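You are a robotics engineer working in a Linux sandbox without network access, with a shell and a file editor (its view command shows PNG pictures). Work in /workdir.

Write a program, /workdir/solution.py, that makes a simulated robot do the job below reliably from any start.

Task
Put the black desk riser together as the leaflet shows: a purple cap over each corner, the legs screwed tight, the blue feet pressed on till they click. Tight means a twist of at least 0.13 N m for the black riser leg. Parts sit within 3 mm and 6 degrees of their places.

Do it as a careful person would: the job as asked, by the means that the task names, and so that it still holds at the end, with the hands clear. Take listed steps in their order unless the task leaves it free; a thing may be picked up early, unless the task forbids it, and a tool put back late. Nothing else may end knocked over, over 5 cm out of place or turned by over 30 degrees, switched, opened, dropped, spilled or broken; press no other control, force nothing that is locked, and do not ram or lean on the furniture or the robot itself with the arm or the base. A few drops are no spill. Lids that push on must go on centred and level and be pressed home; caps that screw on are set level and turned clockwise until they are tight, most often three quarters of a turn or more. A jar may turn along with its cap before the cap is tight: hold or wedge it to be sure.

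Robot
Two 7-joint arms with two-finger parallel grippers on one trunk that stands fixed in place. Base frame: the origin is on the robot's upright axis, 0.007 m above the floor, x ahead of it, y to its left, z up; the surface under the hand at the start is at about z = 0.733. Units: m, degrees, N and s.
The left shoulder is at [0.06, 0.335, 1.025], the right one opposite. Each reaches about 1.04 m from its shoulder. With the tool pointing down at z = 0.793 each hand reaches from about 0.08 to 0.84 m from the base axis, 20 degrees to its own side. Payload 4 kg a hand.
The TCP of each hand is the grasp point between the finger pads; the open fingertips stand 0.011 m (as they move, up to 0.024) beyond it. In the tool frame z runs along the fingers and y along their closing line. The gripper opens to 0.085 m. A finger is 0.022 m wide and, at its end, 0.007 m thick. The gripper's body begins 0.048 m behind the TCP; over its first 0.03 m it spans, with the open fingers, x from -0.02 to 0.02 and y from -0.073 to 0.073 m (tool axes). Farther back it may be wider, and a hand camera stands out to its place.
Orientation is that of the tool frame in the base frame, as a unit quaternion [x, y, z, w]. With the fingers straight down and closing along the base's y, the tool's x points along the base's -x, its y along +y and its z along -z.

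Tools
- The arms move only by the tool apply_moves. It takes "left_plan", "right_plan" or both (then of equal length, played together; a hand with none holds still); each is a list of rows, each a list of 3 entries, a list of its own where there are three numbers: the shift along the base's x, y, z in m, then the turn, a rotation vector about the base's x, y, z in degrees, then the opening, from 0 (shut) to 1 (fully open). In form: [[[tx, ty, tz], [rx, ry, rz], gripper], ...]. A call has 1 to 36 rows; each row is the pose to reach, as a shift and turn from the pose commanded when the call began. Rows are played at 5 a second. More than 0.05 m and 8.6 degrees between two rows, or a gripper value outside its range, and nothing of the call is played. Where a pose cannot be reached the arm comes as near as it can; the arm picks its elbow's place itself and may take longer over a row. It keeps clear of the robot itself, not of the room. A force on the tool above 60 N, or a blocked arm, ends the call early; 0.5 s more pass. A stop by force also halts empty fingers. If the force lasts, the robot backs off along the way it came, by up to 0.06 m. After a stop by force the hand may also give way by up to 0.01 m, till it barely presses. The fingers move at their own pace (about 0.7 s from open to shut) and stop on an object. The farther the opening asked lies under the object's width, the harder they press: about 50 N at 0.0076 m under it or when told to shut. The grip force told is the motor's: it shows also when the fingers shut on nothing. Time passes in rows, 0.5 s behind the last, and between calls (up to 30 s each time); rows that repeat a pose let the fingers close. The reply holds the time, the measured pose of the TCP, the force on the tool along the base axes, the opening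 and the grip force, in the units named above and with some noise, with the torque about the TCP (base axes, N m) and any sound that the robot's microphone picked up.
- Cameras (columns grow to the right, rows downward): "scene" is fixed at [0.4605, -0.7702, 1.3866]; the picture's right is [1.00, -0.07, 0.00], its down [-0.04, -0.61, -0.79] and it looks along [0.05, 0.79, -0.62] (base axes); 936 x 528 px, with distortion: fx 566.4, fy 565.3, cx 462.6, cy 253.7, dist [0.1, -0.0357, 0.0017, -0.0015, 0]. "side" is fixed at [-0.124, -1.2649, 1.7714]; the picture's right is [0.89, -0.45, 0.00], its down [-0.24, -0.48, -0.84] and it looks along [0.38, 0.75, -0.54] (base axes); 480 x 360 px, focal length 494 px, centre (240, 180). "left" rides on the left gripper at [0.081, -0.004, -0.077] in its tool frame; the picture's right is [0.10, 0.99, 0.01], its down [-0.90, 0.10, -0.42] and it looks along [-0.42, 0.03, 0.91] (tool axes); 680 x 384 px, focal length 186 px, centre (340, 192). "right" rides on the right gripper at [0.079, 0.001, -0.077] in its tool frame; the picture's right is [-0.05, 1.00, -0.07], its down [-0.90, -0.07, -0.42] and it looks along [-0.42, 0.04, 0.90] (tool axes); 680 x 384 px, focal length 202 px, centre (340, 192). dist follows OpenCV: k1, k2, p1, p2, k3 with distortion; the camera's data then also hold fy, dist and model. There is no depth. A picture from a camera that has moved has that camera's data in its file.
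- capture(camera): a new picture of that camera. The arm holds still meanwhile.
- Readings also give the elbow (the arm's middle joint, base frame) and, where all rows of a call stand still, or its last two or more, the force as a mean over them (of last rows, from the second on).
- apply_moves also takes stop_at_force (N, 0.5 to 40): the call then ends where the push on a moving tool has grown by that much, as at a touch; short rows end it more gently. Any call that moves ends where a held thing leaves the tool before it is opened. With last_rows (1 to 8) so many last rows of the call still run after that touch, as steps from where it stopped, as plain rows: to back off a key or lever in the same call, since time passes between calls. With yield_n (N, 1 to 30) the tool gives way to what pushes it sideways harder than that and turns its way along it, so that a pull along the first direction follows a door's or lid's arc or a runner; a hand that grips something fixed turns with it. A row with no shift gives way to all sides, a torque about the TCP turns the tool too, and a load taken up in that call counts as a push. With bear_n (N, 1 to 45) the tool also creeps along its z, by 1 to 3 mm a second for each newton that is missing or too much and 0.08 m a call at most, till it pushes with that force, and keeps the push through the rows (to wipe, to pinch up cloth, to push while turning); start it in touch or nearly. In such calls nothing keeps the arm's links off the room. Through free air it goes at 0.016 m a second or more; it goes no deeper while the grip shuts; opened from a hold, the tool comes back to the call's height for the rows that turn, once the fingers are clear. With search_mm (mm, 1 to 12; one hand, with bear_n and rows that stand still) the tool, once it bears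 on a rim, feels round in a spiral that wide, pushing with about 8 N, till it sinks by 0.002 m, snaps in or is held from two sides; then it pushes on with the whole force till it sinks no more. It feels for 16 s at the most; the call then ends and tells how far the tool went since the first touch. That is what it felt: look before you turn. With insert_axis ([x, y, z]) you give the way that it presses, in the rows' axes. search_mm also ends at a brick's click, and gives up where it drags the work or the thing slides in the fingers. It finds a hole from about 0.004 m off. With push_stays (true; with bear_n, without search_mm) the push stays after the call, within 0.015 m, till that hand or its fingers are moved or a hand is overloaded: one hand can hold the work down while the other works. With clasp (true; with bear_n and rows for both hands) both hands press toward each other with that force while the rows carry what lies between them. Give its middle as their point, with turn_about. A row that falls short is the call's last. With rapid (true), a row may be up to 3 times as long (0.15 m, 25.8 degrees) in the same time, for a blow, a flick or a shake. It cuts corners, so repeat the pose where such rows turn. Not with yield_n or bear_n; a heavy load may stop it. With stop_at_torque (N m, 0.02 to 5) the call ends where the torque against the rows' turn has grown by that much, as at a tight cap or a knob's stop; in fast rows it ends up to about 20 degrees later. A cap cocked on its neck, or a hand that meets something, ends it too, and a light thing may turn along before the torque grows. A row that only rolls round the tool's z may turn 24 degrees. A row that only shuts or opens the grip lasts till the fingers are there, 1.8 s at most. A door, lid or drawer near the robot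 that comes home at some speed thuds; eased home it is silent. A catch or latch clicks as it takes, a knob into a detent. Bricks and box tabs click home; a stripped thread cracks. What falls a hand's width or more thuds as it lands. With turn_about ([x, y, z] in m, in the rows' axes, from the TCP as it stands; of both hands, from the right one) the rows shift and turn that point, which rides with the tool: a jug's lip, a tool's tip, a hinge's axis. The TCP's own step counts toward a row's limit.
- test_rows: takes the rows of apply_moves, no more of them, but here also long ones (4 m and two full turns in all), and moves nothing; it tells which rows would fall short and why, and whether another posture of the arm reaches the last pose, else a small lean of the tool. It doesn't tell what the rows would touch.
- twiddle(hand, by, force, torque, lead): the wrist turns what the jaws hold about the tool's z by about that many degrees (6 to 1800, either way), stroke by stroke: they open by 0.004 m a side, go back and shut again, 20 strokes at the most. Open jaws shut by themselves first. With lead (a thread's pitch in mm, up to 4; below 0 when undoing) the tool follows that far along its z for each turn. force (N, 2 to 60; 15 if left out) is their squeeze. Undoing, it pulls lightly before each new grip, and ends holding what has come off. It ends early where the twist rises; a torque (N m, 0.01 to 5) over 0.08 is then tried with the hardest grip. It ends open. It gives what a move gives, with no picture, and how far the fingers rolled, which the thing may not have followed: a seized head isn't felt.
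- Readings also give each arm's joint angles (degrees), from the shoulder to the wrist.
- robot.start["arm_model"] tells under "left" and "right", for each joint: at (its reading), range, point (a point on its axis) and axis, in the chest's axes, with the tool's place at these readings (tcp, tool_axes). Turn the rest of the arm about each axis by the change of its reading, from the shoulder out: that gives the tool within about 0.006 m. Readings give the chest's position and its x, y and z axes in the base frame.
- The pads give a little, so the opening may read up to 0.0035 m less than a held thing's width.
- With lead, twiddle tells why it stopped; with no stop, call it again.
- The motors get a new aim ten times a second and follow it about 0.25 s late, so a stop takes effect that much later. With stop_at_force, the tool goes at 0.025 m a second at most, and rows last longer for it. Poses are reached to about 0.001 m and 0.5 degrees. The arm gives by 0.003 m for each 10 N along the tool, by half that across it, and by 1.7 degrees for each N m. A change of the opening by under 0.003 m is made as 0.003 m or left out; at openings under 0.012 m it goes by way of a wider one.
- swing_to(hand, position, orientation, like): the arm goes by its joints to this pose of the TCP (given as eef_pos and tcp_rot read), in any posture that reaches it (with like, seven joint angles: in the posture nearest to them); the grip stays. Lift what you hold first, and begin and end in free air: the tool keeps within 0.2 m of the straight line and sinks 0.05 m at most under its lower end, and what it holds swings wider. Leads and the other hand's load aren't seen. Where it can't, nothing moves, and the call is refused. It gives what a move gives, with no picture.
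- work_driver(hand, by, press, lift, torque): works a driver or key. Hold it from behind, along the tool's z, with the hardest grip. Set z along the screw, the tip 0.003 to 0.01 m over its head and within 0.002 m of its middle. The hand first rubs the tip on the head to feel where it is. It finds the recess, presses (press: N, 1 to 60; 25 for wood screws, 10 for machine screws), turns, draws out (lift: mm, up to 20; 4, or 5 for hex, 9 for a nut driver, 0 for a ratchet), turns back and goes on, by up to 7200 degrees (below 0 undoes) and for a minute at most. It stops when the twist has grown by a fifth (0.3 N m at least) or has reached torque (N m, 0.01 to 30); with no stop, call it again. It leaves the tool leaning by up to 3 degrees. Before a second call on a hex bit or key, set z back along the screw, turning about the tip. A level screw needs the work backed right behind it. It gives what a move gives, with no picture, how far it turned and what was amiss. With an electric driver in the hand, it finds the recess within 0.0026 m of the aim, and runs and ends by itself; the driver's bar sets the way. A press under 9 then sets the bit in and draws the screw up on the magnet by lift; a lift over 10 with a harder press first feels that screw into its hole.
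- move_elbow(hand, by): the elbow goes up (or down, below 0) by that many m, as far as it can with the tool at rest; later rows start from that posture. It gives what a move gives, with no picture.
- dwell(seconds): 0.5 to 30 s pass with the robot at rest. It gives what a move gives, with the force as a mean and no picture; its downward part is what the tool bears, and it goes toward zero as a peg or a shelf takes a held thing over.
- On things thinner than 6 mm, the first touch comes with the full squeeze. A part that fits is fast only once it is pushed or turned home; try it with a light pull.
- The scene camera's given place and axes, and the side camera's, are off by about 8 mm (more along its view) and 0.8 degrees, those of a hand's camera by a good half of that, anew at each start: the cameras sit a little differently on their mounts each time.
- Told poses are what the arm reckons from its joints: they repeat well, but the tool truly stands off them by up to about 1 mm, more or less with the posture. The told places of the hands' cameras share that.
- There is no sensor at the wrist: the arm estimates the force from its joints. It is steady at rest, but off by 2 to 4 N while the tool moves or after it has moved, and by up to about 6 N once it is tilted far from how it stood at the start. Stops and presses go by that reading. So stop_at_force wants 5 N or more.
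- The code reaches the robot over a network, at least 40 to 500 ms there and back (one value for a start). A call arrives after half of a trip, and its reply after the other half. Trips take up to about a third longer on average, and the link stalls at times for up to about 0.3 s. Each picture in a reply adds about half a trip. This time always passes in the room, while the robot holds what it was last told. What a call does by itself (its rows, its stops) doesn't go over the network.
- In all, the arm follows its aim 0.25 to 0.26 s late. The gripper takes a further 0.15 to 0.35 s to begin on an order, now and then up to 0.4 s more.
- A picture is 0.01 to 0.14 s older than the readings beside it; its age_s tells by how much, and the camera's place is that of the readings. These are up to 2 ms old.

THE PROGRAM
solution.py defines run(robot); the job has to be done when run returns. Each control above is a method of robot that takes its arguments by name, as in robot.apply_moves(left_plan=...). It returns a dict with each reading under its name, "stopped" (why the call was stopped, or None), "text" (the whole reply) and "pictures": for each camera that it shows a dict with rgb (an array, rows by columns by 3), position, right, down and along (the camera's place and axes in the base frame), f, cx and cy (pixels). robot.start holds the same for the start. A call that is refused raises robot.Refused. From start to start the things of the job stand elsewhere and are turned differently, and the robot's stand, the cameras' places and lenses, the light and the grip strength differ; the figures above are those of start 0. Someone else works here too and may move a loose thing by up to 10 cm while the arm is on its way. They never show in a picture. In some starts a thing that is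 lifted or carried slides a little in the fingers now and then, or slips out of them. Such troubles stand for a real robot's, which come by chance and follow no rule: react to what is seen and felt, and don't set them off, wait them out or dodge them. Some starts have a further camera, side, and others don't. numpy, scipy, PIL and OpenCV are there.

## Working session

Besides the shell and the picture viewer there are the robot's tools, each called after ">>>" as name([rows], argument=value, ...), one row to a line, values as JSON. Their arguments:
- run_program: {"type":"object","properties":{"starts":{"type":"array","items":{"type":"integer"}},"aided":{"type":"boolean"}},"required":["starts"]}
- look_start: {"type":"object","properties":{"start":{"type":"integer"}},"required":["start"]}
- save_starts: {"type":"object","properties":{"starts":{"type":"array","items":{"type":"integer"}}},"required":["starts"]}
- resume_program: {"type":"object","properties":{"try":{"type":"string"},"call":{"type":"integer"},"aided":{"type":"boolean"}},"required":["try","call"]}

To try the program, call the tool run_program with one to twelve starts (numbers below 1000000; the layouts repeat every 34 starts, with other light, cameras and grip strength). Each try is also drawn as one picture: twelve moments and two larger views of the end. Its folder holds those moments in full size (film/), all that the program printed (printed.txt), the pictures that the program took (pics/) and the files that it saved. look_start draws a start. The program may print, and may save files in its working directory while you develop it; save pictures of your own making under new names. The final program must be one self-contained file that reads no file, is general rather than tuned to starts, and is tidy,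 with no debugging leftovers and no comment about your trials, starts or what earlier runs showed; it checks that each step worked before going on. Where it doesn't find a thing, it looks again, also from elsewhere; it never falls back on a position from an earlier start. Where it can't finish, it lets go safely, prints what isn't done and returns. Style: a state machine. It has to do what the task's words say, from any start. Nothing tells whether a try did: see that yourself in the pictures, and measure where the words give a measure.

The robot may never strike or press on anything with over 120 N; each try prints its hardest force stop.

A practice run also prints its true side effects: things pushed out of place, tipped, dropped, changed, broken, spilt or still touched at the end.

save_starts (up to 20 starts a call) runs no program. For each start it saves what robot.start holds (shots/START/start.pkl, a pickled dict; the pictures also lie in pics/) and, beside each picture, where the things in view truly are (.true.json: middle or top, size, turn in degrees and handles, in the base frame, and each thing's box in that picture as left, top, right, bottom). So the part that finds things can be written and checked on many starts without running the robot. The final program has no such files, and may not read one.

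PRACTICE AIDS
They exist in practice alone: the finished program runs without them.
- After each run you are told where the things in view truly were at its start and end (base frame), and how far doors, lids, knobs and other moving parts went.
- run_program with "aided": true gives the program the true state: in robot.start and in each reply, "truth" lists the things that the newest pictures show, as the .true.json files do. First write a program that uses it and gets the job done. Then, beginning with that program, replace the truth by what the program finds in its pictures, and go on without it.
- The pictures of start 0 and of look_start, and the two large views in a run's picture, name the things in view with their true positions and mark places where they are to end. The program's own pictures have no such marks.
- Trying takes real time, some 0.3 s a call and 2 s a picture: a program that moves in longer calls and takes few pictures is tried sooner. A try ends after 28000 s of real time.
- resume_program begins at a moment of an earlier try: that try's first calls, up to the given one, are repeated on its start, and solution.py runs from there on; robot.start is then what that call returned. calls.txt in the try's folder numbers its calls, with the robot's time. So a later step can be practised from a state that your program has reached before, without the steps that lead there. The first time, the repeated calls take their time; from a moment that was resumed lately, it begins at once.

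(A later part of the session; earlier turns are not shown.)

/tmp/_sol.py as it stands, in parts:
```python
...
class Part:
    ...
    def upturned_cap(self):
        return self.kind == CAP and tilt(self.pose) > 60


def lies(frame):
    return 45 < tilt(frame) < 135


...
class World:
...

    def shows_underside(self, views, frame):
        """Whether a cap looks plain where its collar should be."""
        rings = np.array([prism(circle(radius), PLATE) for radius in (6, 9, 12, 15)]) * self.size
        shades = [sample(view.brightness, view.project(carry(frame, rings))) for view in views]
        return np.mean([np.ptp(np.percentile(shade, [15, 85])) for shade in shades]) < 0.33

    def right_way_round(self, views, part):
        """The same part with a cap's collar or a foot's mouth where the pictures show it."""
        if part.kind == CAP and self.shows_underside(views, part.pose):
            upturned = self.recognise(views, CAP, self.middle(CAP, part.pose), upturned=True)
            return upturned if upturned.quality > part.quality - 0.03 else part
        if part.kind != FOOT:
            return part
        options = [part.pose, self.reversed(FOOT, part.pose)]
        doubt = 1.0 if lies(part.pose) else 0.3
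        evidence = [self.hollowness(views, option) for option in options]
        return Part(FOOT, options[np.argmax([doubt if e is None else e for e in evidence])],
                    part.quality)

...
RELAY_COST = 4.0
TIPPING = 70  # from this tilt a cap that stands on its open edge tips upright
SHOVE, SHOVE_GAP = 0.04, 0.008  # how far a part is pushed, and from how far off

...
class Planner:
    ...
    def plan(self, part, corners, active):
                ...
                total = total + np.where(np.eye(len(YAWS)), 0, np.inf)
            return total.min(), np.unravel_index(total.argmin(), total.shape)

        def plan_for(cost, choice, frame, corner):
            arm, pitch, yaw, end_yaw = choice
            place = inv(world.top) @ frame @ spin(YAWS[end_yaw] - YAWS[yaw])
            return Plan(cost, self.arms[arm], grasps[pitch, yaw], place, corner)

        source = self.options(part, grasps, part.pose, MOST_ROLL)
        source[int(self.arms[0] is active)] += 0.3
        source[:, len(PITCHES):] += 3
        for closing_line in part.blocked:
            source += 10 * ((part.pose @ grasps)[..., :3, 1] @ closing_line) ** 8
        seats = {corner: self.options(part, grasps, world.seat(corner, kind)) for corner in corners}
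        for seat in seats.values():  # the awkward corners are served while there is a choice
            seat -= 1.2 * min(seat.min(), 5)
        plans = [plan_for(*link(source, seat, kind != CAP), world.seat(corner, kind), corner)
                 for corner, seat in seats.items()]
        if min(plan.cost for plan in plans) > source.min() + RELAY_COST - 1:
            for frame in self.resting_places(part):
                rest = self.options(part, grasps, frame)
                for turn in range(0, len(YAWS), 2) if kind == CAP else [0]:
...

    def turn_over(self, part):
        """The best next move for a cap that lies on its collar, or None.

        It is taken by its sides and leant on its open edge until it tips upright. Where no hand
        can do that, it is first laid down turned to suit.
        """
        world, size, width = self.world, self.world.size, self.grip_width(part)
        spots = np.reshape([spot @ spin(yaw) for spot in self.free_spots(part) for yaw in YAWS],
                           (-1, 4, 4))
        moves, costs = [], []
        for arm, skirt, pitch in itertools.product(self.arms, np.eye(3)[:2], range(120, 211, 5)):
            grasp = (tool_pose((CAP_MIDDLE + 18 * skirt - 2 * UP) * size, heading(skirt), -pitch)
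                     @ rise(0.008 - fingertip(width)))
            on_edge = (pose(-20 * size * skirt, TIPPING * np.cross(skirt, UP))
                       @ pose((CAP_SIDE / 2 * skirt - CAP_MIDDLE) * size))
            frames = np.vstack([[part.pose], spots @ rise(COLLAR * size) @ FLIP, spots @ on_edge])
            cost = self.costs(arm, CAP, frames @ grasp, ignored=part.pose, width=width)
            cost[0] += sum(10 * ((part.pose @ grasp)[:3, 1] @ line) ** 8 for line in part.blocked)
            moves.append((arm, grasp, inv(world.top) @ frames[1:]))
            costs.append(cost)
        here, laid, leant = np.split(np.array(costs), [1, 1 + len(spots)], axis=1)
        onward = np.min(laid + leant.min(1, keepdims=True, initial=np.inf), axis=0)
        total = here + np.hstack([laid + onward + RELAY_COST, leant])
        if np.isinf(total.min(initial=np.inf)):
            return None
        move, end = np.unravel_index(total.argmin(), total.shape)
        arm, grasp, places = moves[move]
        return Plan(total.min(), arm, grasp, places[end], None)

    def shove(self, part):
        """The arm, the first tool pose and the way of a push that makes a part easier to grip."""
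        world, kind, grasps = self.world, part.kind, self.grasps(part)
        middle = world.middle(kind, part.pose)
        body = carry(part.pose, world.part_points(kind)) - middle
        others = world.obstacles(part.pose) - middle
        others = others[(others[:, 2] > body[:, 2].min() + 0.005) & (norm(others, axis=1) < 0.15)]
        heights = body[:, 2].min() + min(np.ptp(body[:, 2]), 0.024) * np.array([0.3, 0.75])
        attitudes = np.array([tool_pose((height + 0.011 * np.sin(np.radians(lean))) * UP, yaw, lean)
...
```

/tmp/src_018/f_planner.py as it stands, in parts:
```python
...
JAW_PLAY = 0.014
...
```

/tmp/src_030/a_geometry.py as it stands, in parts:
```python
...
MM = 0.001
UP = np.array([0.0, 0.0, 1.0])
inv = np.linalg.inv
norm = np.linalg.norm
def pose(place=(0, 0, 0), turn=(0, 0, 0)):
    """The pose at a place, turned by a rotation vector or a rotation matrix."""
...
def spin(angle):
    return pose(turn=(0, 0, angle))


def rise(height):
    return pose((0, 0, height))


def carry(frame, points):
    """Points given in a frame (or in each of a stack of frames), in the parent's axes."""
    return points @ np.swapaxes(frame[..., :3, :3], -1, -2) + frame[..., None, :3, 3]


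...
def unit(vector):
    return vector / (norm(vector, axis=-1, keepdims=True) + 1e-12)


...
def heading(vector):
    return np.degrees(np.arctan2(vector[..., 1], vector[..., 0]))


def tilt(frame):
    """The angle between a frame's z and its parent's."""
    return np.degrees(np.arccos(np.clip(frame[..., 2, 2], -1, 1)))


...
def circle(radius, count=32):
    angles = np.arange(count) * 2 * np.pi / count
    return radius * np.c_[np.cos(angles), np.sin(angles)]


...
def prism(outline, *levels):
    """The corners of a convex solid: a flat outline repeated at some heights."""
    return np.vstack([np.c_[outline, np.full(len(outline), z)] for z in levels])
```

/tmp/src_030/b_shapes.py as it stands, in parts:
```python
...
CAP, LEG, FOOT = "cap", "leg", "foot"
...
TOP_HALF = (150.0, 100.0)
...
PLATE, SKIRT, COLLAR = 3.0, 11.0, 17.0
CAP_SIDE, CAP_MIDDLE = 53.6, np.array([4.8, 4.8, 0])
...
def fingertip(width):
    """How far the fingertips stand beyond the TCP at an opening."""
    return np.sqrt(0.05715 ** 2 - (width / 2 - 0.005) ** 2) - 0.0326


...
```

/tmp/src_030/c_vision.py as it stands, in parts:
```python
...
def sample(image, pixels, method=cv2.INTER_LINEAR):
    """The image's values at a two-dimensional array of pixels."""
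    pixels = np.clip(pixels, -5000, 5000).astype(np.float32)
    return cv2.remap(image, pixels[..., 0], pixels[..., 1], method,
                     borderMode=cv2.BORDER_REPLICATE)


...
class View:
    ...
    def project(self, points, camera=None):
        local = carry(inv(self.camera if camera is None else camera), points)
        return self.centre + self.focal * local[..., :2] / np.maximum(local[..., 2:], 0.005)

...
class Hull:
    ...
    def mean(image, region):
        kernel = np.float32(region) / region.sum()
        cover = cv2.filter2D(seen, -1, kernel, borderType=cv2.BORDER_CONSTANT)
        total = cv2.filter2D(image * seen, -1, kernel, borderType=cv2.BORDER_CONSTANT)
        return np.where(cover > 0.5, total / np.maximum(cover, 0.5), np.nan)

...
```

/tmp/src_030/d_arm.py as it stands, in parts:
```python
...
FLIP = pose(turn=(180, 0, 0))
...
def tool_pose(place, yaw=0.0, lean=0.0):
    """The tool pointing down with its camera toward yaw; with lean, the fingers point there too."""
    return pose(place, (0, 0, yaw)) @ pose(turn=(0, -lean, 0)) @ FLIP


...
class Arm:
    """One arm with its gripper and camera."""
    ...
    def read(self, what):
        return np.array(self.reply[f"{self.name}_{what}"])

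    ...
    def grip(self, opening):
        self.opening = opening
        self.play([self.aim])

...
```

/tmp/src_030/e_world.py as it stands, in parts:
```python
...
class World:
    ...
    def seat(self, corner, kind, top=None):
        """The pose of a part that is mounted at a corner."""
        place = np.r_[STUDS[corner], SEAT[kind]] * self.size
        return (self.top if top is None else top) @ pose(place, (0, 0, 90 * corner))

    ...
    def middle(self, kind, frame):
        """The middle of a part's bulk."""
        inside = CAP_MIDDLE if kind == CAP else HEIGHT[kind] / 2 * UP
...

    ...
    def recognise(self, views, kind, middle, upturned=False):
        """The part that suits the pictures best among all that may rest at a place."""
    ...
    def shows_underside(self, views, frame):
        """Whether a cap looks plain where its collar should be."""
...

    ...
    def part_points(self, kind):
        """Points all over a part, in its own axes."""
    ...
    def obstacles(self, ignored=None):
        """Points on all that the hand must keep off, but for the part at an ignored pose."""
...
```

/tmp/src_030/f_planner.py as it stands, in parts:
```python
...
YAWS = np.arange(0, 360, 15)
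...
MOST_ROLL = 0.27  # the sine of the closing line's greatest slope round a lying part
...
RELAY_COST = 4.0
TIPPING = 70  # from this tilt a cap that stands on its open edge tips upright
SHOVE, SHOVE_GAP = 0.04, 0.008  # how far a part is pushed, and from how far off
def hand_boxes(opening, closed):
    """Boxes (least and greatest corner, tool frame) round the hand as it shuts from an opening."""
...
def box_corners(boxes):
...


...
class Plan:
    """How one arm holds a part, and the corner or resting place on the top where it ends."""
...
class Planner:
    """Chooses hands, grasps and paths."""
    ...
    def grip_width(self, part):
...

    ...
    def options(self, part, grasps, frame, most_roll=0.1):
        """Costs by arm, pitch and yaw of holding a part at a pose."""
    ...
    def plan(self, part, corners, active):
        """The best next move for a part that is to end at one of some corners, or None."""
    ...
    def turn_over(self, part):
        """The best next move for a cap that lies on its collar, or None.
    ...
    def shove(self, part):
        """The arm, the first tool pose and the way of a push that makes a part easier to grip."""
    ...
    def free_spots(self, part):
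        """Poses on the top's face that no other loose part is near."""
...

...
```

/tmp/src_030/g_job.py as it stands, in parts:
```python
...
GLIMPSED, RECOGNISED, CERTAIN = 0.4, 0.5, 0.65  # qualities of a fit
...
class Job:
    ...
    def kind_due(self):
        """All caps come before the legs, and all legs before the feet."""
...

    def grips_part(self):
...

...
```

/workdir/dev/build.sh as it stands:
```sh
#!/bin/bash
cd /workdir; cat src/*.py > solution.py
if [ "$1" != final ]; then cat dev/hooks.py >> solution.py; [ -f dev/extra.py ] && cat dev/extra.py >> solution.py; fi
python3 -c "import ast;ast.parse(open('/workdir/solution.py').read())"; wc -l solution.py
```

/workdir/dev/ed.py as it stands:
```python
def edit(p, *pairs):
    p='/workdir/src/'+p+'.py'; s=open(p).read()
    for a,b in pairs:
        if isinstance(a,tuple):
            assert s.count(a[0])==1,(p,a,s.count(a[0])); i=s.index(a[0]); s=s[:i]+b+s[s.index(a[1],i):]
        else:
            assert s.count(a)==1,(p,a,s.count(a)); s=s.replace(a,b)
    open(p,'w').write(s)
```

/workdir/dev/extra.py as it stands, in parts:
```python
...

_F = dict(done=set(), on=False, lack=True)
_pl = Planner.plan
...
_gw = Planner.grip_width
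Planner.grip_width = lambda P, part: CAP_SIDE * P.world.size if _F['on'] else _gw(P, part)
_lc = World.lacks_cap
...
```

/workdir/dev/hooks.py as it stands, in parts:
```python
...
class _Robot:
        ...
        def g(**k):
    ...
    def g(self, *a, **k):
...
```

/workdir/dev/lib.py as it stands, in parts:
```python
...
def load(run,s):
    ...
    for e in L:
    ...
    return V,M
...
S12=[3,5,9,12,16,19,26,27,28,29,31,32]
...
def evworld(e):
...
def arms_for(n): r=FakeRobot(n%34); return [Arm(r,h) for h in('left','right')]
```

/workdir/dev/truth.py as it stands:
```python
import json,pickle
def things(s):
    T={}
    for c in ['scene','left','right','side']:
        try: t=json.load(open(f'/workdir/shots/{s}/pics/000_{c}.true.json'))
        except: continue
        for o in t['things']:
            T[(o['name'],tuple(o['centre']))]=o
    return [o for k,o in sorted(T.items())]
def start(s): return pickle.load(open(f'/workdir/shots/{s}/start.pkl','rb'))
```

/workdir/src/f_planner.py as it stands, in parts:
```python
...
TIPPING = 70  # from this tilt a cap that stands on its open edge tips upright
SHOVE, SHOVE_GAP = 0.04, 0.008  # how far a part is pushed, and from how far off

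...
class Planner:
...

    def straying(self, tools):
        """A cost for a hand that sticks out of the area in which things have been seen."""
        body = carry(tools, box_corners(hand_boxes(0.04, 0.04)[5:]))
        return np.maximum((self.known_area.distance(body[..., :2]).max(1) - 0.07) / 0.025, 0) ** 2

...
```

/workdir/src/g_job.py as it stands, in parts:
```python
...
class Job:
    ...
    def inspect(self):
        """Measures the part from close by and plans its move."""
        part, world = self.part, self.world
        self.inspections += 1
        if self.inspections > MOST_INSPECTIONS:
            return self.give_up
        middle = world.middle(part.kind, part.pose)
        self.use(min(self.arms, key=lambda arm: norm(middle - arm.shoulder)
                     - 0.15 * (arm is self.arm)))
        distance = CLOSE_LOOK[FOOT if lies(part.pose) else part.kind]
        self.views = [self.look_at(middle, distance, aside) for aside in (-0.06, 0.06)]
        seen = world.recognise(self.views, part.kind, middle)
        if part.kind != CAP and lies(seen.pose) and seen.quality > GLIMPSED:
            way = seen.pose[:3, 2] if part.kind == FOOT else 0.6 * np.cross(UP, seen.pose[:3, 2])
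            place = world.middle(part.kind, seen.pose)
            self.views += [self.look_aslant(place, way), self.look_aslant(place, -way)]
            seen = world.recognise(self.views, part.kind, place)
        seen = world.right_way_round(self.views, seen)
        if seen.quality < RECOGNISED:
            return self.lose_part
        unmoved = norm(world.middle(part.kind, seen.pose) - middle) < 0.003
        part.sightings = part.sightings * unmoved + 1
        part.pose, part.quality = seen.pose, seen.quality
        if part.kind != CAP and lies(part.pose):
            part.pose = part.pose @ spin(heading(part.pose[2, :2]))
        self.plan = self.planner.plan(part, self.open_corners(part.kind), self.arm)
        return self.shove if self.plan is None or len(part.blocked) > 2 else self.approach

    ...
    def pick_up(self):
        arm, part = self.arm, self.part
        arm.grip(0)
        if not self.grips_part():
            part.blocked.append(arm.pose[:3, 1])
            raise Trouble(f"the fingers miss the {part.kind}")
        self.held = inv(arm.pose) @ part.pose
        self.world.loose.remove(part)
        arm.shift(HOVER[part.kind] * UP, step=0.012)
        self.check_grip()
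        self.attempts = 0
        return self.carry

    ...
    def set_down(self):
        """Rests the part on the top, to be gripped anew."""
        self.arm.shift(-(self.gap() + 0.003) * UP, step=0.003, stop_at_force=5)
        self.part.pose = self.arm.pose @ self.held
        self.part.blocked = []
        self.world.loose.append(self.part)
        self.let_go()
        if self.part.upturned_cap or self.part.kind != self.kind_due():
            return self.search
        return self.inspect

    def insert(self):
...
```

```bash
cd /workdir; python3 - <<'E'
exec(open('dev/ed.py').read())
edit('f_planner',
(("    def turn_over(self, part):","    def shove(self, part):"),
'''    def turn_over(self, part):
        """The best next move for a cap that lies on its collar, or None.

        It is taken by its sides and leant on an edge until it tips upright. Where no hand can do
        that, it is first laid down turned to suit.
        """
        world, width = self.world, self.grip_width(part)
        spots = np.reshape([spot @ spin(yaw) for spot in self.free_spots(part) for yaw in YAWS],
                           (-1, 4, 4))

        def rested(turn):
            points = carry(turn, world.part_points(CAP))
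            return spots @ pose(-np.r_[points.mean(0)[:2], points[:, 2].min()]) @ turn

        moves, costs = [], []
        for skirt in np.eye(3)[:2]:
            turns = [FLIP] + [pose(turn=angle * np.cross(skirt, UP)) for angle in TIPPING]
            frames = np.vstack([[part.pose], *map(rested, turns)])
            for arm, (along, slant), pitch, roll in itertools.product(
                    self.arms, SIDE_GRIPS, range(90, 271, 10), (0, 180)):
                grasp = (pose((CAP_MIDDLE + along * skirt - 2 * UP) * world.size,
                              slant * skirt * (-1, 1, 0))
                         @ tool_pose((0, 0, 0), heading(skirt), pitch) @ spin(roll)
                         @ rise(0.008 - fingertip(width)))
                costs.append(self.costs(arm, CAP, frames @ grasp, ignored=part.pose, width=width))
                costs[-1][0] += part.aversion(grasp)
                moves.append((arm, grasp, inv(world.top) @ frames[1:]))
        here, laid, leant = np.split(np.array(costs), [1, 1 + len(spots)], axis=1)
        onward = np.min(laid + leant.min(1, keepdims=True, initial=np.inf), axis=0)
        total = here + np.hstack([laid + onward + RELAY_COST, leant])
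        if np.isinf(total.min(initial=np.inf)):
            return None
        move, end = np.unravel_index(total.argmin(), total.shape)
        arm, grasp, places = moves[move]
        return Plan(total.min(), arm, grasp, places[end], None)

'''),
("TIPPING = 70  # from this tilt a cap that stands on its open edge tips upright\n",
 "TIPPING = (70, -45)  # from these tilts a cap on its open edge, or on its skirt, tips upright\n"
 "SIDE_GRIPS = [(18, 0), (4, 0), (4, 15)]  # mm toward a cap's skirt, and the closing line's slant\n"),
('''        source = self.options(part, grasps, part.pose, MOST_ROLL)
''','''        source = self.options(part, grasps, part.pose, MOST_ROLL) + part.aversion(grasps)
'''),
('''        for closing_line in part.blocked:
            source += 10 * ((part.pose @ grasps)[..., :3, 1] @ closing_line) ** 8
''',''))
edit('e_world',
('''        return self.kind == CAP and tilt(self.pose) > 60
''','''        return self.kind == CAP and tilt(self.pose) > 60

    def aversion(self, grasps):
        """A cost for grasps that close along the same line as one that failed."""
        return sum(10 * ((self.pose @ grasps)[..., :3, 1] @ line) ** 8 for line in self.blocked)
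'''),
(("    def shows_underside(self","        if part.kind != FOOT:"),
'''    def relief(self, views, frame):
        """How much more unevenly than its plain underside a cap is shaded round its axis."""
        rings = np.array([prism(circle(radius), PLATE) for radius in (6, 9, 12, 15)]) * self.size
        shades = [sample(view.brightness, view.project(carry(frame, rings))) for view in views]
        return np.mean([np.ptp(np.percentile(shade, [15, 85])) for shade in shades]) - 0.35

    def right_way_round(self, views, part):
        """The same part with a cap's collar or a foot's mouth where the pictures show it."""
        if part.kind == CAP:
            upturned = self.recognise(views, CAP, self.middle(CAP, part.pose), upturned=True)
            relief = self.relief(views, part.pose) + self.relief(views, upturned.pose)
            return upturned if upturned.quality > part.quality + 0.3 * relief else part
'''))
E
cat > dev/fliptest.py <<'E'
exec(open('/workdir/dev/lib.py').read())
import copy
from multiprocessing import Pool
np.set_printoptions(precision=0)
D=pickle.load(open('/workdir/dev/worlds12.pkl','rb'))
def rested(W,turn):
    pts=carry(turn,np.vstack(W.shapes[CAP][0])); return pose(-np.r_[pts.mean(0)[:2],pts[:,2].min()])@turn
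TURN={180:FLIP,143:pose(turn=(0,143,0)),144:pose(turn=(-143,0,0)),156:pose(turn=156*unit(np.array([-1,1,0.]))),90:pose(turn=(0,90,0))}
def one(a):
    s,mode,seed=a; rng=np.random.default_rng(seed*1000+s*7+mode); kind=CAP
    W=evworld(copy.deepcopy(D[s])); arms=arms_for(s); P=Planner(W,arms)
    mine=[p for p in W.loose if p.kind==kind]; rng.shuffle(mine); k=rng.integers(0,4); order=rng.permutation(4)
    W.mounted=[([kind] if c in order[:k] else []) for c in range(4)]
    W.loose=[p for p in W.loose if p.kind!=CAP]+mine[k:]; p=mine[-1]
    while True:
        a=rng.uniform(); c=p.pose[:3,3]*a+(1-a)*W.seat(order[3],kind)[:3,3]+rng.normal(0,.05,3); c[2]=W.table
        if (np.abs((inv(W.top)@pose(c))[:2,3])<np.array(TOP_HALF)*W.size).all(): c[2]=W.top[2,3]
        f=pose(c,(0,0,rng.uniform(0,360)))@rested(W,TURN[mode])
        pts=carry(f,W.part_points(kind)); ob=W.obstacles(p.pose); ob=ob[ob[:,2]>c[2]+.002]
        if c[0]>.3 and (inv(W.leaflet@pose(turn=(30,0,0)))@pose(c))[1,3]<-.015 and norm(pts[:,None]-ob[None],axis=2).min()>.008: p.pose=f; break
    o=''; ok=False; t0=time.time()
    for step in range(7):
        pl=P.plan(p,list(order[k:]),arms[0])
        if pl is None and len(p.shoves)<3:
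            try:
                a,st,way=P.shove(p); p.shoves.append(way); p.pose=pose(SHOVE*way)@p.pose; o+='S>'; continue
            except Trouble: pass
        if pl is None: o+='NONE'; break
        end=W.top@pl.place; g=(pl.pick@rise(fingertip(.0536*W.size/MM)-.008))[:3,3]/W.size
        o+='%s along%d slant%d lean%d->%d t%d/%.0f '%(pl.arm.name[0],round(max(g[:2])-4.8),round(abs(np.degrees(np.arcsin(pl.pick[2,1])))),round(180-tilt(p.pose@pl.pick)),round(180-tilt(end@pl.pick)),round(tilt(end)),pl.cost)
        p.pose=end
        if tilt(end)<80: ok=True; break
    return '%s %d %d %s %s %.0fs'%('ok ' if ok else 'BAD',mode,s,c[:2]*1000,o,time.time()-t0)
if __name__=='__main__':
    with Pool(2) as P:
        for r in P.imap(one,[(s,m,int(sys.argv[1])) for m in map(int,sys.argv[2:]) for s in S12]): print(r,flush=True)
E
OMP_NUM_THREADS=1 OPENBLAS_NUM_THREADS=1 timeout 570 python3 dev/fliptest.py 0 156 143 180 90
```

```text
ok  156 3 [669. 321.] l along18 slant0 lean24->0 t180/11 l along18 slant0 lean60->50 t70/7  29s
ok  156 5 [445. -82.] r along4 slant0 lean24->0 t180/11 l along18 slant0 lean60->50 t70/6  24s
ok  156 9 [587. 224.] l along18 slant0 lean24->0 t180/11 l along18 slant0 lean60->50 t70/7  28s
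ok  156 12 [615. 148.] l along4 slant0 lean17->20 t180/15 l along18 slant0 lean60->50 t70/7  20s
ok  156 16 [628. 407.] l along4 slant0 lean24->0 t180/12 r along18 slant0 lean60->50 t70/7  27s
ok  156 19 [689. 476.] l along18 slant0 lean24->0 t180/13 l along18 slant0 lean60->50 t70/8  21s
ok  156 26 [567. 290.] l along18 slant0 lean24->0 t180/11 l along18 slant0 lean60->50 t70/6  19s
ok  156 27 [343. 415.] l along4 slant0 lean17->20 t180/14 r along4 slant0 lean60->50 t70/7  25s
ok  156 28 [712. 441.] l along18 slant0 lean24->0 t180/11 l along18 slant0 lean60->50 t70/6  23s
ok  156 29 [735.   2.] l along4 slant15 lean7->18 t180/16 l along18 slant0 lean60->50 t70/7  20s
ok  156 31 [370. 408.] l along18 slant0 lean24->0 t180/12 l along18 slant0 lean60->50 t70/7  25s
ok  156 32 [491.  97.] r along18 slant0 lean24->0 t180/11 l along18 slant0 lean60->50 t70/7  23s
ok  143 3 [396. 313.] l along18 slant0 lean3->40 t180/14 r along18 slant0 lean60->50 t70/7  28s
ok  143 5 [609. -34.] r along4 slant0 lean53->45 t45/7  12s
ok  143 9 [522. 232.] l along4 slant0 lean27->10 t180/12 l along18 slant0 lean60->50 t70/7  27s
ok  143 12 [700. 369.] l along4 slant0 lean27->10 t180/12 l along18 slant0 lean60->50 t70/7  18s
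ok  143 16 [415. 367.] l along4 slant0 lean53->45 t45/7  13s
ok  143 19 [646. 222.] l along4 slant0 lean17->20 t180/15 l along18 slant0 lean60->50 t70/8  20s
ok  143 26 [600. 154.] l along4 slant0 lean43->55 t45/6  10s
ok  143 27 [420. 370.] l along4 slant0 lean53->45 t45/9  13s
ok  143 28 [630. 370.] l along4 slant0 lean17->20 t180/12 l along4 slant0 lean60->50 t70/7  24s
ok  143 29 [602. -67.] r along4 slant0 lean43->55 t45/6  10s
ok  143 31 [452. 373.] l along4 slant0 lean27->10 t180/12 r along18 slant0 lean60->50 t70/7  25s
ok  143 32 [515. 207.] r along4 slant0 lean53->45 t45/5  11s
ok  180 3 [616. 282.] l along18 slant0 lean0->0 t180/11 l along18 slant0 lean60->50 t70/7  28s
ok  180 5 [790. 268.] l along18 slant0 lean10->10 t180/11 l along18 slant0 lean60->50 t70/6  24s
ok  180 9 [652. 185.] l along4 slant0 lean0->0 t180/11 l along18 slant0 lean60->50 t70/7  27s
ok  180 12 [719.  62.] l along4 slant0 lean10->10 t180/12 l along18 slant0 lean60->50 t70/7  18s
ok  180 16 [450. 168.] r along18 slant0 lean60->50 t70/7  13s
ok  180 19 [545. 420.] l along4 slant0 lean0->0 t180/12 l along18 slant0 lean60->50 t70/8  19s
ok  180 26 [661. 105.] l along18 slant0 lean60->50 t70/7  10s
ok  180 27 [418. 202.] r along4 slant0 lean0->0 t180/11 r along4 slant0 lean60->50 t70/7  26s
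ok  180 28 [548. -46.] r along18 slant0 lean60->50 t70/7  12s
ok  180 29 [657.  40.] l along18 slant0 lean60->50 t70/8  11s
ok  180 31 [440. 299.] l along18 slant0 lean0->0 t180/12 l along18 slant0 lean60->50 t70/7  25s
ok  180 32 [768.  99.] l along18 slant0 lean10->10 t180/11 l along18 slant0 lean60->50 t70/7  23s
ok  90 3 [577. 304.] l along4 slant0 lean0->45 t45/2  14s
ok  90 5 [ 592. -122.] r along4 slant0 lean0->45 t45/2  12s
ok  90 9 [560.  46.] S>r along4 slant0 lean0->45 t45/2  35s
ok  90 12 [737.  27.] l along4 slant0 lean10->55 t45/4  9s
ok  90 16 [544. 392.] l along4 slant0 lean0->45 t45/2  13s
ok  90 19 [642. 450.] l along4 slant0 lean0->45 t45/2  10s
ok  90 26 [706. 382.] l along4 slant0 lean0->45 t45/2  10s
ok  90 27 [591. 359.] l along4 slant0 lean0->45 t45/2  12s
ok  90 28 [813.  19.] S>r along4 slant0 lean40->50 t180/19 l along18 slant0 lean60->50 t70/6  37s
ok  90 29 [677. 251.] l along4 slant0 lean0->45 t45/2  10s
ok  90 31 [363. 331.] l along4 slant0 lean10->55 t45/4  12s
ok  90 32 [ 675. -209.] r along4 slant0 lean0->45 t45/2  11s
```

```bash
cd /workdir; python3 - <<'E'
exec(open('dev/ed.py').read())
edit('f_planner',
('''SIDE_GRIPS = [(18, 0), (4, 0), (4, 15)]  # mm toward a cap's skirt, and the closing line's slant
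''',''),
(("            for arm, (along, slant), pitch, roll in","                costs.append(self.costs(arm, CAP"),
'''            for arm, along, pitch, roll in itertools.product(self.arms, (18, 4), range(90, 271, 10),
                                                             (0, 180)):
                place = (CAP_MIDDLE + along * skirt - 2 * UP) * world.size
                grasp = (tool_pose(place, heading(skirt), pitch) @ spin(roll)
                         @ rise(0.008 - fingertip(width)))
'''))
edit('e_world',
('''            relief = self.relief(views, part.pose) + self.relief(views, upturned.pose)
            return upturned if upturned.quality > part.quality + 0.3 * relief else part
''','''            collar, underside = self.relief(views, part.pose), self.relief(views, upturned.pose)
            likelier = upturned.quality > part.quality + 0.3 * (collar + underside)
            return upturned if likelier and underside < 0 else part
'''))
edit('g_job',
('''        seen = world.right_way_round(self.views, seen)
        if seen.quality < RECOGNISED:
            return self.lose_part
''','''        if seen.quality < RECOGNISED:
            return self.lose_part
        seen = world.right_way_round(self.views, seen)
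'''),
('''        arm.grip(0)
        if not self.grips_part():
''','''        arm.grip(self.planner.grip_width(part) - 0.004 if part.upturned_cap else 0)
        if not self.grips_part():
'''),
('''        if self.part.upturned_cap or self.part.kind != self.kind_due():
            return self.search
        return self.inspect
''','''        return self.inspect if self.part.kind == self.kind_due() else self.search
'''))
E
OMP_NUM_THREADS=1 OPENBLAS_NUM_THREADS=1 timeout 570 python3 dev/fliptest.py 0 156 144;OMP_NUM_THREADS=1 OPENBLAS_NUM_THREADS=1 timeout 300 python3 dev/fliptest.py 1 156
```

```text
ok  156 3 [669. 321.] l along18 slant0 lean24->0 t180/11 l along18 slant0 lean60->50 t70/7  19s
ok  156 5 [445. -82.] r along4 slant0 lean24->0 t180/11 l along18 slant0 lean60->50 t70/6  16s
ok  156 9 [587. 224.] l along18 slant0 lean24->0 t180/11 l along18 slant0 lean60->50 t70/7  19s
ok  156 12 [615. 148.] l along4 slant0 lean17->20 t180/15 l along18 slant0 lean60->50 t70/7  12s
ok  156 16 [628. 407.] l along4 slant0 lean24->0 t180/12 r along18 slant0 lean60->50 t70/7  17s
ok  156 19 [689. 476.] l along18 slant0 lean24->0 t180/13 l along18 slant0 lean60->50 t70/8  13s
ok  156 26 [567. 290.] l along18 slant0 lean24->0 t180/11 l along18 slant0 lean60->50 t70/6  13s
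ok  156 27 [343. 415.] l along4 slant0 lean17->20 t180/14 r along4 slant0 lean60->50 t70/7  18s
ok  156 28 [712. 441.] l along18 slant0 lean24->0 t180/11 l along18 slant0 lean60->50 t70/6  16s
ok  156 29 [735.   2.] r along4 slant0 lean17->20 t180/16 l along18 slant0 lean60->50 t70/6  14s
ok  156 31 [370. 408.] l along18 slant0 lean24->0 t180/12 l along18 slant0 lean60->50 t70/7  17s
ok  156 32 [491.  97.] r along18 slant0 lean24->0 t180/11 l along18 slant0 lean60->50 t70/7  16s
ok  144 3 [408. 314.] l along4 slant0 lean53->45 t45/6  10s
ok  144 5 [766. 253.] r along4 slant0 lean53->45 t45/6  8s
ok  144 9 [563. 194.] r along4 slant0 lean27->10 t180/12 l along18 slant0 lean60->50 t70/7  18s
ok  144 12 [735. 254.] l along4 slant0 lean43->55 t45/8  6s
ok  144 16 [536. 123.] r along4 slant0 lean43->55 t45/6  9s
ok  144 19 [448. 336.] l along4 slant0 lean53->45 t45/7  7s
ok  144 26 [796. 101.] S>l along4 slant0 lean53->45 t45/6  16s
ok  144 27 [351. 171.] r along4 slant0 lean53->45 t45/6  9s
ok  144 28 [726. 113.] l along4 slant0 lean53->45 t45/6  8s
ok  144 29 [495.  94.] l along4 slant0 lean17->20 t180/11 l along18 slant0 lean60->50 t70/6  14s
ok  144 31 [458. 348.] r along4 slant0 lean53->45 t45/5  8s
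ok  144 32 [580. 155.] r along4 slant0 lean53->45 t45/9  8s
ok  156 3 [637. 111.] l along4 slant0 lean17->20 t180/12 l along18 slant0 lean60->50 t70/7  20s
ok  156 5 [753.  82.] r along18 slant0 lean28->40 t180/14 l along18 slant0 lean60->50 t70/6  16s
ok  156 9 [490. 221.] l along18 slant0 lean24->0 t180/11 l along18 slant0 lean60->50 t70/7  18s
BAD 156 12 [616. 132.] S>S>S>NONE 68s
ok  156 16 [594. 211.] S>l along4 slant0 lean18->10 t180/16 r along18 slant0 lean60->50 t70/7  40s
BAD 156 19 [601. 323.] S>S>S>NONE 64s
ok  156 26 [827. 441.] l along18 slant0 lean24->0 t180/11 l along18 slant0 lean60->50 t70/6  15s
ok  156 27 [558. 424.] l along4 slant0 lean18->10 t180/12 r along4 slant0 lean60->50 t70/7  20s
ok  156 28 [691. 113.] l along4 slant0 lean17->20 t180/16 l along4 slant0 lean60->50 t70/7  17s
ok  156 29 [ 715. -109.] r along4 slant0 lean24->0 t180/15 l along18 slant0 lean60->50 t70/6  14s
ok  156 31 [463. 336.] r along18 slant0 lean24->0 t180/12 r along18 slant0 lean60->50 t70/7  18s
ok  156 32 [ 644. -197.] r along4 slant0 lean36->50 t180/20 l along18 slant0 lean60->50 t70/7  16s
```

```bash
cd /workdir; grep -n "def turn_over" -A36 src/f_planner.py; python3 - <<'E'
exec(open('/workdir/dev/fliptest.py').read().split('def one')[0])
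W=evworld(copy.deepcopy(D[3])); width=CAP_SIDE*W.size
fing=box_corners(hand_boxes(width+JAW_PLAY,width)[:4])
for mode in (180,156,143):
  f=rested(W,TURN[mode]); skirt=np.eye(3)[0]
  for along,slant in [(18,0),(4,0),(-4,0),(4,15),(-4,15)]:
    o=[]
    for pitch in range(100,261,20):
        g=pose((CAP_MIDDLE+along*skirt-2*UP)*W.size,slant*skirt*(-1,1,0))@tool_pose((0,0,0),heading(skirt),pitch)@rise(.008-fingertip(width))
        o.append('%d:%.0f(%d)'%(pitch,1000*carry(f@g,fing)[:,2].min(),180-tilt(f@g)))
    print(mode,along,slant,' '.join(o))
E
```

```text
188:    def turn_over(self, part):
189-        """The best next move for a cap that lies on its collar, or None.
190-
191-        It is taken by its sides and leant on an edge until it tips upright. Where no hand can do
192-        that, it is first laid down turned to suit.
193-        """
194-        world, width = self.world, self.grip_width(part)
195-        spots = np.reshape([spot @ spin(yaw) for spot in self.free_spots(part) for yaw in YAWS],
196-                           (-1, 4, 4))
197-
198-        def rested(turn):
199-            points = carry(turn, world.part_points(CAP))
200-            return spots @ pose(-np.r_[points.mean(0)[:2], points[:, 2].min()]) @ turn
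201-
202-        moves, costs = [], []
203-        for skirt in np.eye(3)[:2]:
204-            turns = [FLIP] + [pose(turn=angle * np.cross(skirt, UP)) for angle in TIPPING]
205-            frames = np.vstack([[part.pose], *map(rested, turns)])
206-            for arm, along, pitch, roll in itertools.product(self.arms, (18, 4), range(90, 271, 10),
207-                                                             (0, 180)):
208-                place = (CAP_MIDDLE + along * skirt - 2 * UP) * world.size
209-                grasp = (tool_pose(place, heading(skirt), pitch) @ spin(roll)
210-                         @ rise(0.008 - fingertip(width)))
211-                costs.append(self.costs(arm, CAP, frames @ grasp, ignored=part.pose, width=width))
212-                costs[-1][0] += part.aversion(grasp)
213-                moves.append((arm, grasp, inv(world.top) @ frames[1:]))
214-        here, laid, leant = np.split(np.array(costs), [1, 1 + len(spots)], axis=1)
215-        onward = np.min(laid + leant.min(1, keepdims=True, initial=np.inf), axis=0)
216-        total = here + np.hstack([laid + onward + RELAY_COST, leant])
217-        if np.isinf(total.min(initial=np.inf)):
218-            return None
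219-        move, end = np.unravel_index(total.argmin(), total.shape)
220-        arm, grasp, places = moves[move]
221-        return Plan(total.min(), arm, grasp, places[end], None)
222-
223-    def shove(self, part):
224-        """The arm, the first tool pose and the way of a push that makes a part easier to grip."""
180 18 0 100:7(80) 120:6(60) 140:6(40) 160:8(20) 180:11(0) 200:8(19) 220:6(39) 240:6(59) 260:7(80)
180 4 0 100:7(80) 120:6(60) 140:6(40) 160:8(20) 180:11(0) 200:8(19) 220:6(39) 240:6(59) 260:7(80)
180 -4 0 100:7(80) 120:6(60) 140:6(40) 160:8(20) 180:11(0) 200:8(19) 220:6(39) 240:6(59) 260:7(80)
180 4 15 100:-4(80) 120:-5(61) 140:-4(42) 160:-3(24) 180:1(15) 200:-3(24) 220:-4(42) 240:-5(61) 260:-4(80)
180 -4 15 100:-4(80) 120:-5(61) 140:-4(42) 160:-3(24) 180:1(15) 200:-3(24) 220:-4(42) 240:-5(61) 260:-4(80)
156 18 0 100:-10(63) 120:-10(45) 140:-8(27) 160:-5(16) 180:-7(24) 200:-9(40) 220:-10(59) 240:-9(78) 260:-14(97)
156 4 0 100:-6(63) 120:-6(45) 140:-4(27) 160:-1(16) 180:-3(24) 200:-5(40) 220:-6(59) 240:-5(78) 260:-10(97)
156 -4 0 100:-3(63) 120:-3(45) 140:-2(27) 160:1(16) 180:-1(24) 200:-3(40) 220:-3(59) 240:-2(78) 260:-7(97)
156 4 15 100:4(63) 120:4(43) 140:6(23) 160:9(4) 180:7(16) 200:4(36) 220:4(56) 240:5(76) 260:2(96)
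156 -4 15 100:6(63) 120:6(43) 140:8(23) 160:11(4) 180:9(16) 200:7(36) 220:6(56) 240:7(76) 260:5(96)
143 18 0 100:-4(43) 120:-2(23) 140:1(3) 160:-1(17) 180:-3(37) 200:-4(56) 220:-3(77) 240:-5(96) 260:-15(117)
143 4 0 100:5(43) 120:7(23) 140:10(3) 160:7(17) 180:5(37) 200:5(56) 220:6(77) 240:3(96) 260:-6(117)
143 -4 0 100:10(43) 120:11(23) 140:14(3) 160:12(17) 180:10(37) 200:9(56) 220:11(77) 240:8(96) 260:-1(117)
143 4 15 100:-3(43) 120:-2(24) 140:1(12) 160:-1(21) 180:-3(39) 200:-4(58) 220:-3(78) 240:-7(97) 260:-16(117)
143 -4 15 100:1(43) 120:3(24) 140:6(12) 160:4(21) 180:2(39) 200:1(58) 220:2(78) 240:-2(97) 260:-11(117)
```

```bash
cd /workdir; python3 - <<'E'
exec(open('dev/ed.py').read())
edit('f_planner',
("SHOVE, SHOVE_GAP = 0.04","SIDE_GRIPS = [(18, 0), (4, 0), (4, 15)]  # mm toward a cap's skirt, and the closing line's slant\nSHOVE, SHOVE_GAP = 0.04"),
('''    def straying(self, tools):''','''    def side_grasps(self, skirt):
        """The tool's poses in a cap's axes that close along one of its skirts."""
        size = self.world.size
        return [pose((CAP_MIDDLE + along * skirt - 2 * UP) * size, slant * skirt * (-1, 1, 0))
                @ tool_pose((0, 0, 0), heading(skirt), pitch) @ spin(roll)
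                @ rise(0.008 - fingertip(CAP_SIDE * size))
                for along, slant in SIDE_GRIPS for pitch in range(90, 271, 10) for roll in (0, 180)]

    def straying(self, tools):'''),
(("        moves, costs = [], []\n        for skirt","        here, laid, leant ="),
'''        fingers = box_corners(hand_boxes(width + JAW_PLAY, width)[:4])
        ground = carry(part.pose, world.part_points(CAP))[:, 2].min()
        moves, costs = [], []
        for skirt in np.eye(3)[:2]:
            turns = [FLIP] + [pose(turn=angle * np.cross(skirt, UP)) for angle in TIPPING]
            frames = np.vstack([[part.pose], *map(rested, turns)])
            for arm, grasp in itertools.product(self.arms, self.side_grasps(skirt)):
                cost = self.costs(arm, CAP, frames @ grasp, ignored=part.pose, width=width)
                grounded = carry(part.pose @ grasp, fingers)[:, 2].min() < ground + 0.002
                cost[0] += np.inf if grounded else part.aversion(grasp)
                moves.append((arm, grasp, inv(world.top) @ frames[1:]))
                costs.append(cost)
'''))
s=open('dev/extra_flip.py').read()
s=s.replace("Planner.grip_width = lambda","""_g = Arm.grip
Arm.grip = lambda a, o: _g(a, CAP_SIDE * _S['job'].world.size - 0.004 if _F['on'] and o == 0 else o)
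Planner.grip_width = lambda""").replace("lack=True","lack=False")
open('dev/extra_flip.py','w').write(s)
E
cp dev/extra_flip.py dev/extra.py; dev/build.sh; OMP_NUM_THREADS=1 OPENBLAS_NUM_THREADS=1 timeout 500 python3 dev/fliptest.py 1 156 143
```

```text
2089 solution.py
ok  156 3 [637. 111.] r along4 slant15 lean17->15 t180/15 l along18 slant0 lean60->50 t70/7  31s
ok  156 5 [753.  82.] l along4 slant15 lean13->33 t180/21 l along18 slant0 lean60->50 t70/8  27s
ok  156 9 [490. 221.] r along4 slant15 lean17->15 t180/15 l along18 slant0 lean60->50 t70/7  28s
ok  156 12 [616. 132.] l along4 slant15 lean17->15 t180/17 r along18 slant0 lean60->50 t70/7  19s
ok  156 16 [594. 211.] l along4 slant15 lean7->18 t180/16 r along18 slant0 lean60->50 t70/7  27s
ok  156 19 [601. 323.] l along4 slant15 lean17->15 t180/18 l along18 slant0 lean60->50 t70/8  21s
ok  156 26 [827. 441.] l along4 slant15 lean17->15 t180/15 r along18 slant0 lean60->50 t70/7  21s
ok  156 27 [558. 424.] l along4 slant15 lean7->18 t180/15 r along18 slant0 lean60->50 t70/7  26s
ok  156 28 [691. 113.] l along4 slant15 lean4->25 t180/16 r along4 slant0 lean60->50 t70/7  25s
ok  156 29 [ 715. -109.] r along4 slant15 lean7->18 t180/15 l along18 slant0 lean60->50 t70/7  21s
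ok  156 31 [463. 336.] l along4 slant15 lean17->15 t180/16 r along4 slant0 lean60->50 t70/8  26s
ok  156 32 [ 644. -197.] r along4 slant15 lean17->15 t180/16 l along18 slant0 lean60->50 t70/7  24s
ok  143 3 [644. 284.] r along4 slant0 lean53->45 t45/5  15s
ok  143 5 [653. 156.] l along4 slant0 lean7->30 t180/14 r along18 slant0 lean60->50 t70/7  25s
ok  143 9 [503. 264.] l along4 slant0 lean27->10 t180/12 r along18 slant0 lean60->50 t70/7  28s
ok  143 12 [565.  13.] r along4 slant0 lean53->45 t45/5  10s
ok  143 16 [444. 433.] l along4 slant0 lean3->40 t180/14 l along18 slant0 lean60->50 t70/7  27s
ok  143 19 [603. 163.] l along4 slant0 lean53->45 t45/8  10s
ok  143 26 [786. 452.] l along4 slant0 lean37->0 t180/11 l along18 slant0 lean60->50 t70/6  21s
ok  143 27 [497. 105.] r along4 slant0 lean7->30 t180/12 l along4 slant0 lean60->50 t70/7  27s
ok  143 28 [682. -40.] r along4 slant0 lean17->20 t180/12 l along18 slant0 lean60->50 t70/6  26s
ok  143 29 [ 864. -140.] r along4 slant0 lean27->10 t180/12 l along18 slant0 lean60->50 t70/6  22s
ok  143 31 [594. 365.] r along4 slant0 lean53->45 t45/7  14s
ok  143 32 [ 563. -170.] r along4 slant0 lean7->30 t180/14 l along18 slant0 lean60->50 t70/7  24s
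```

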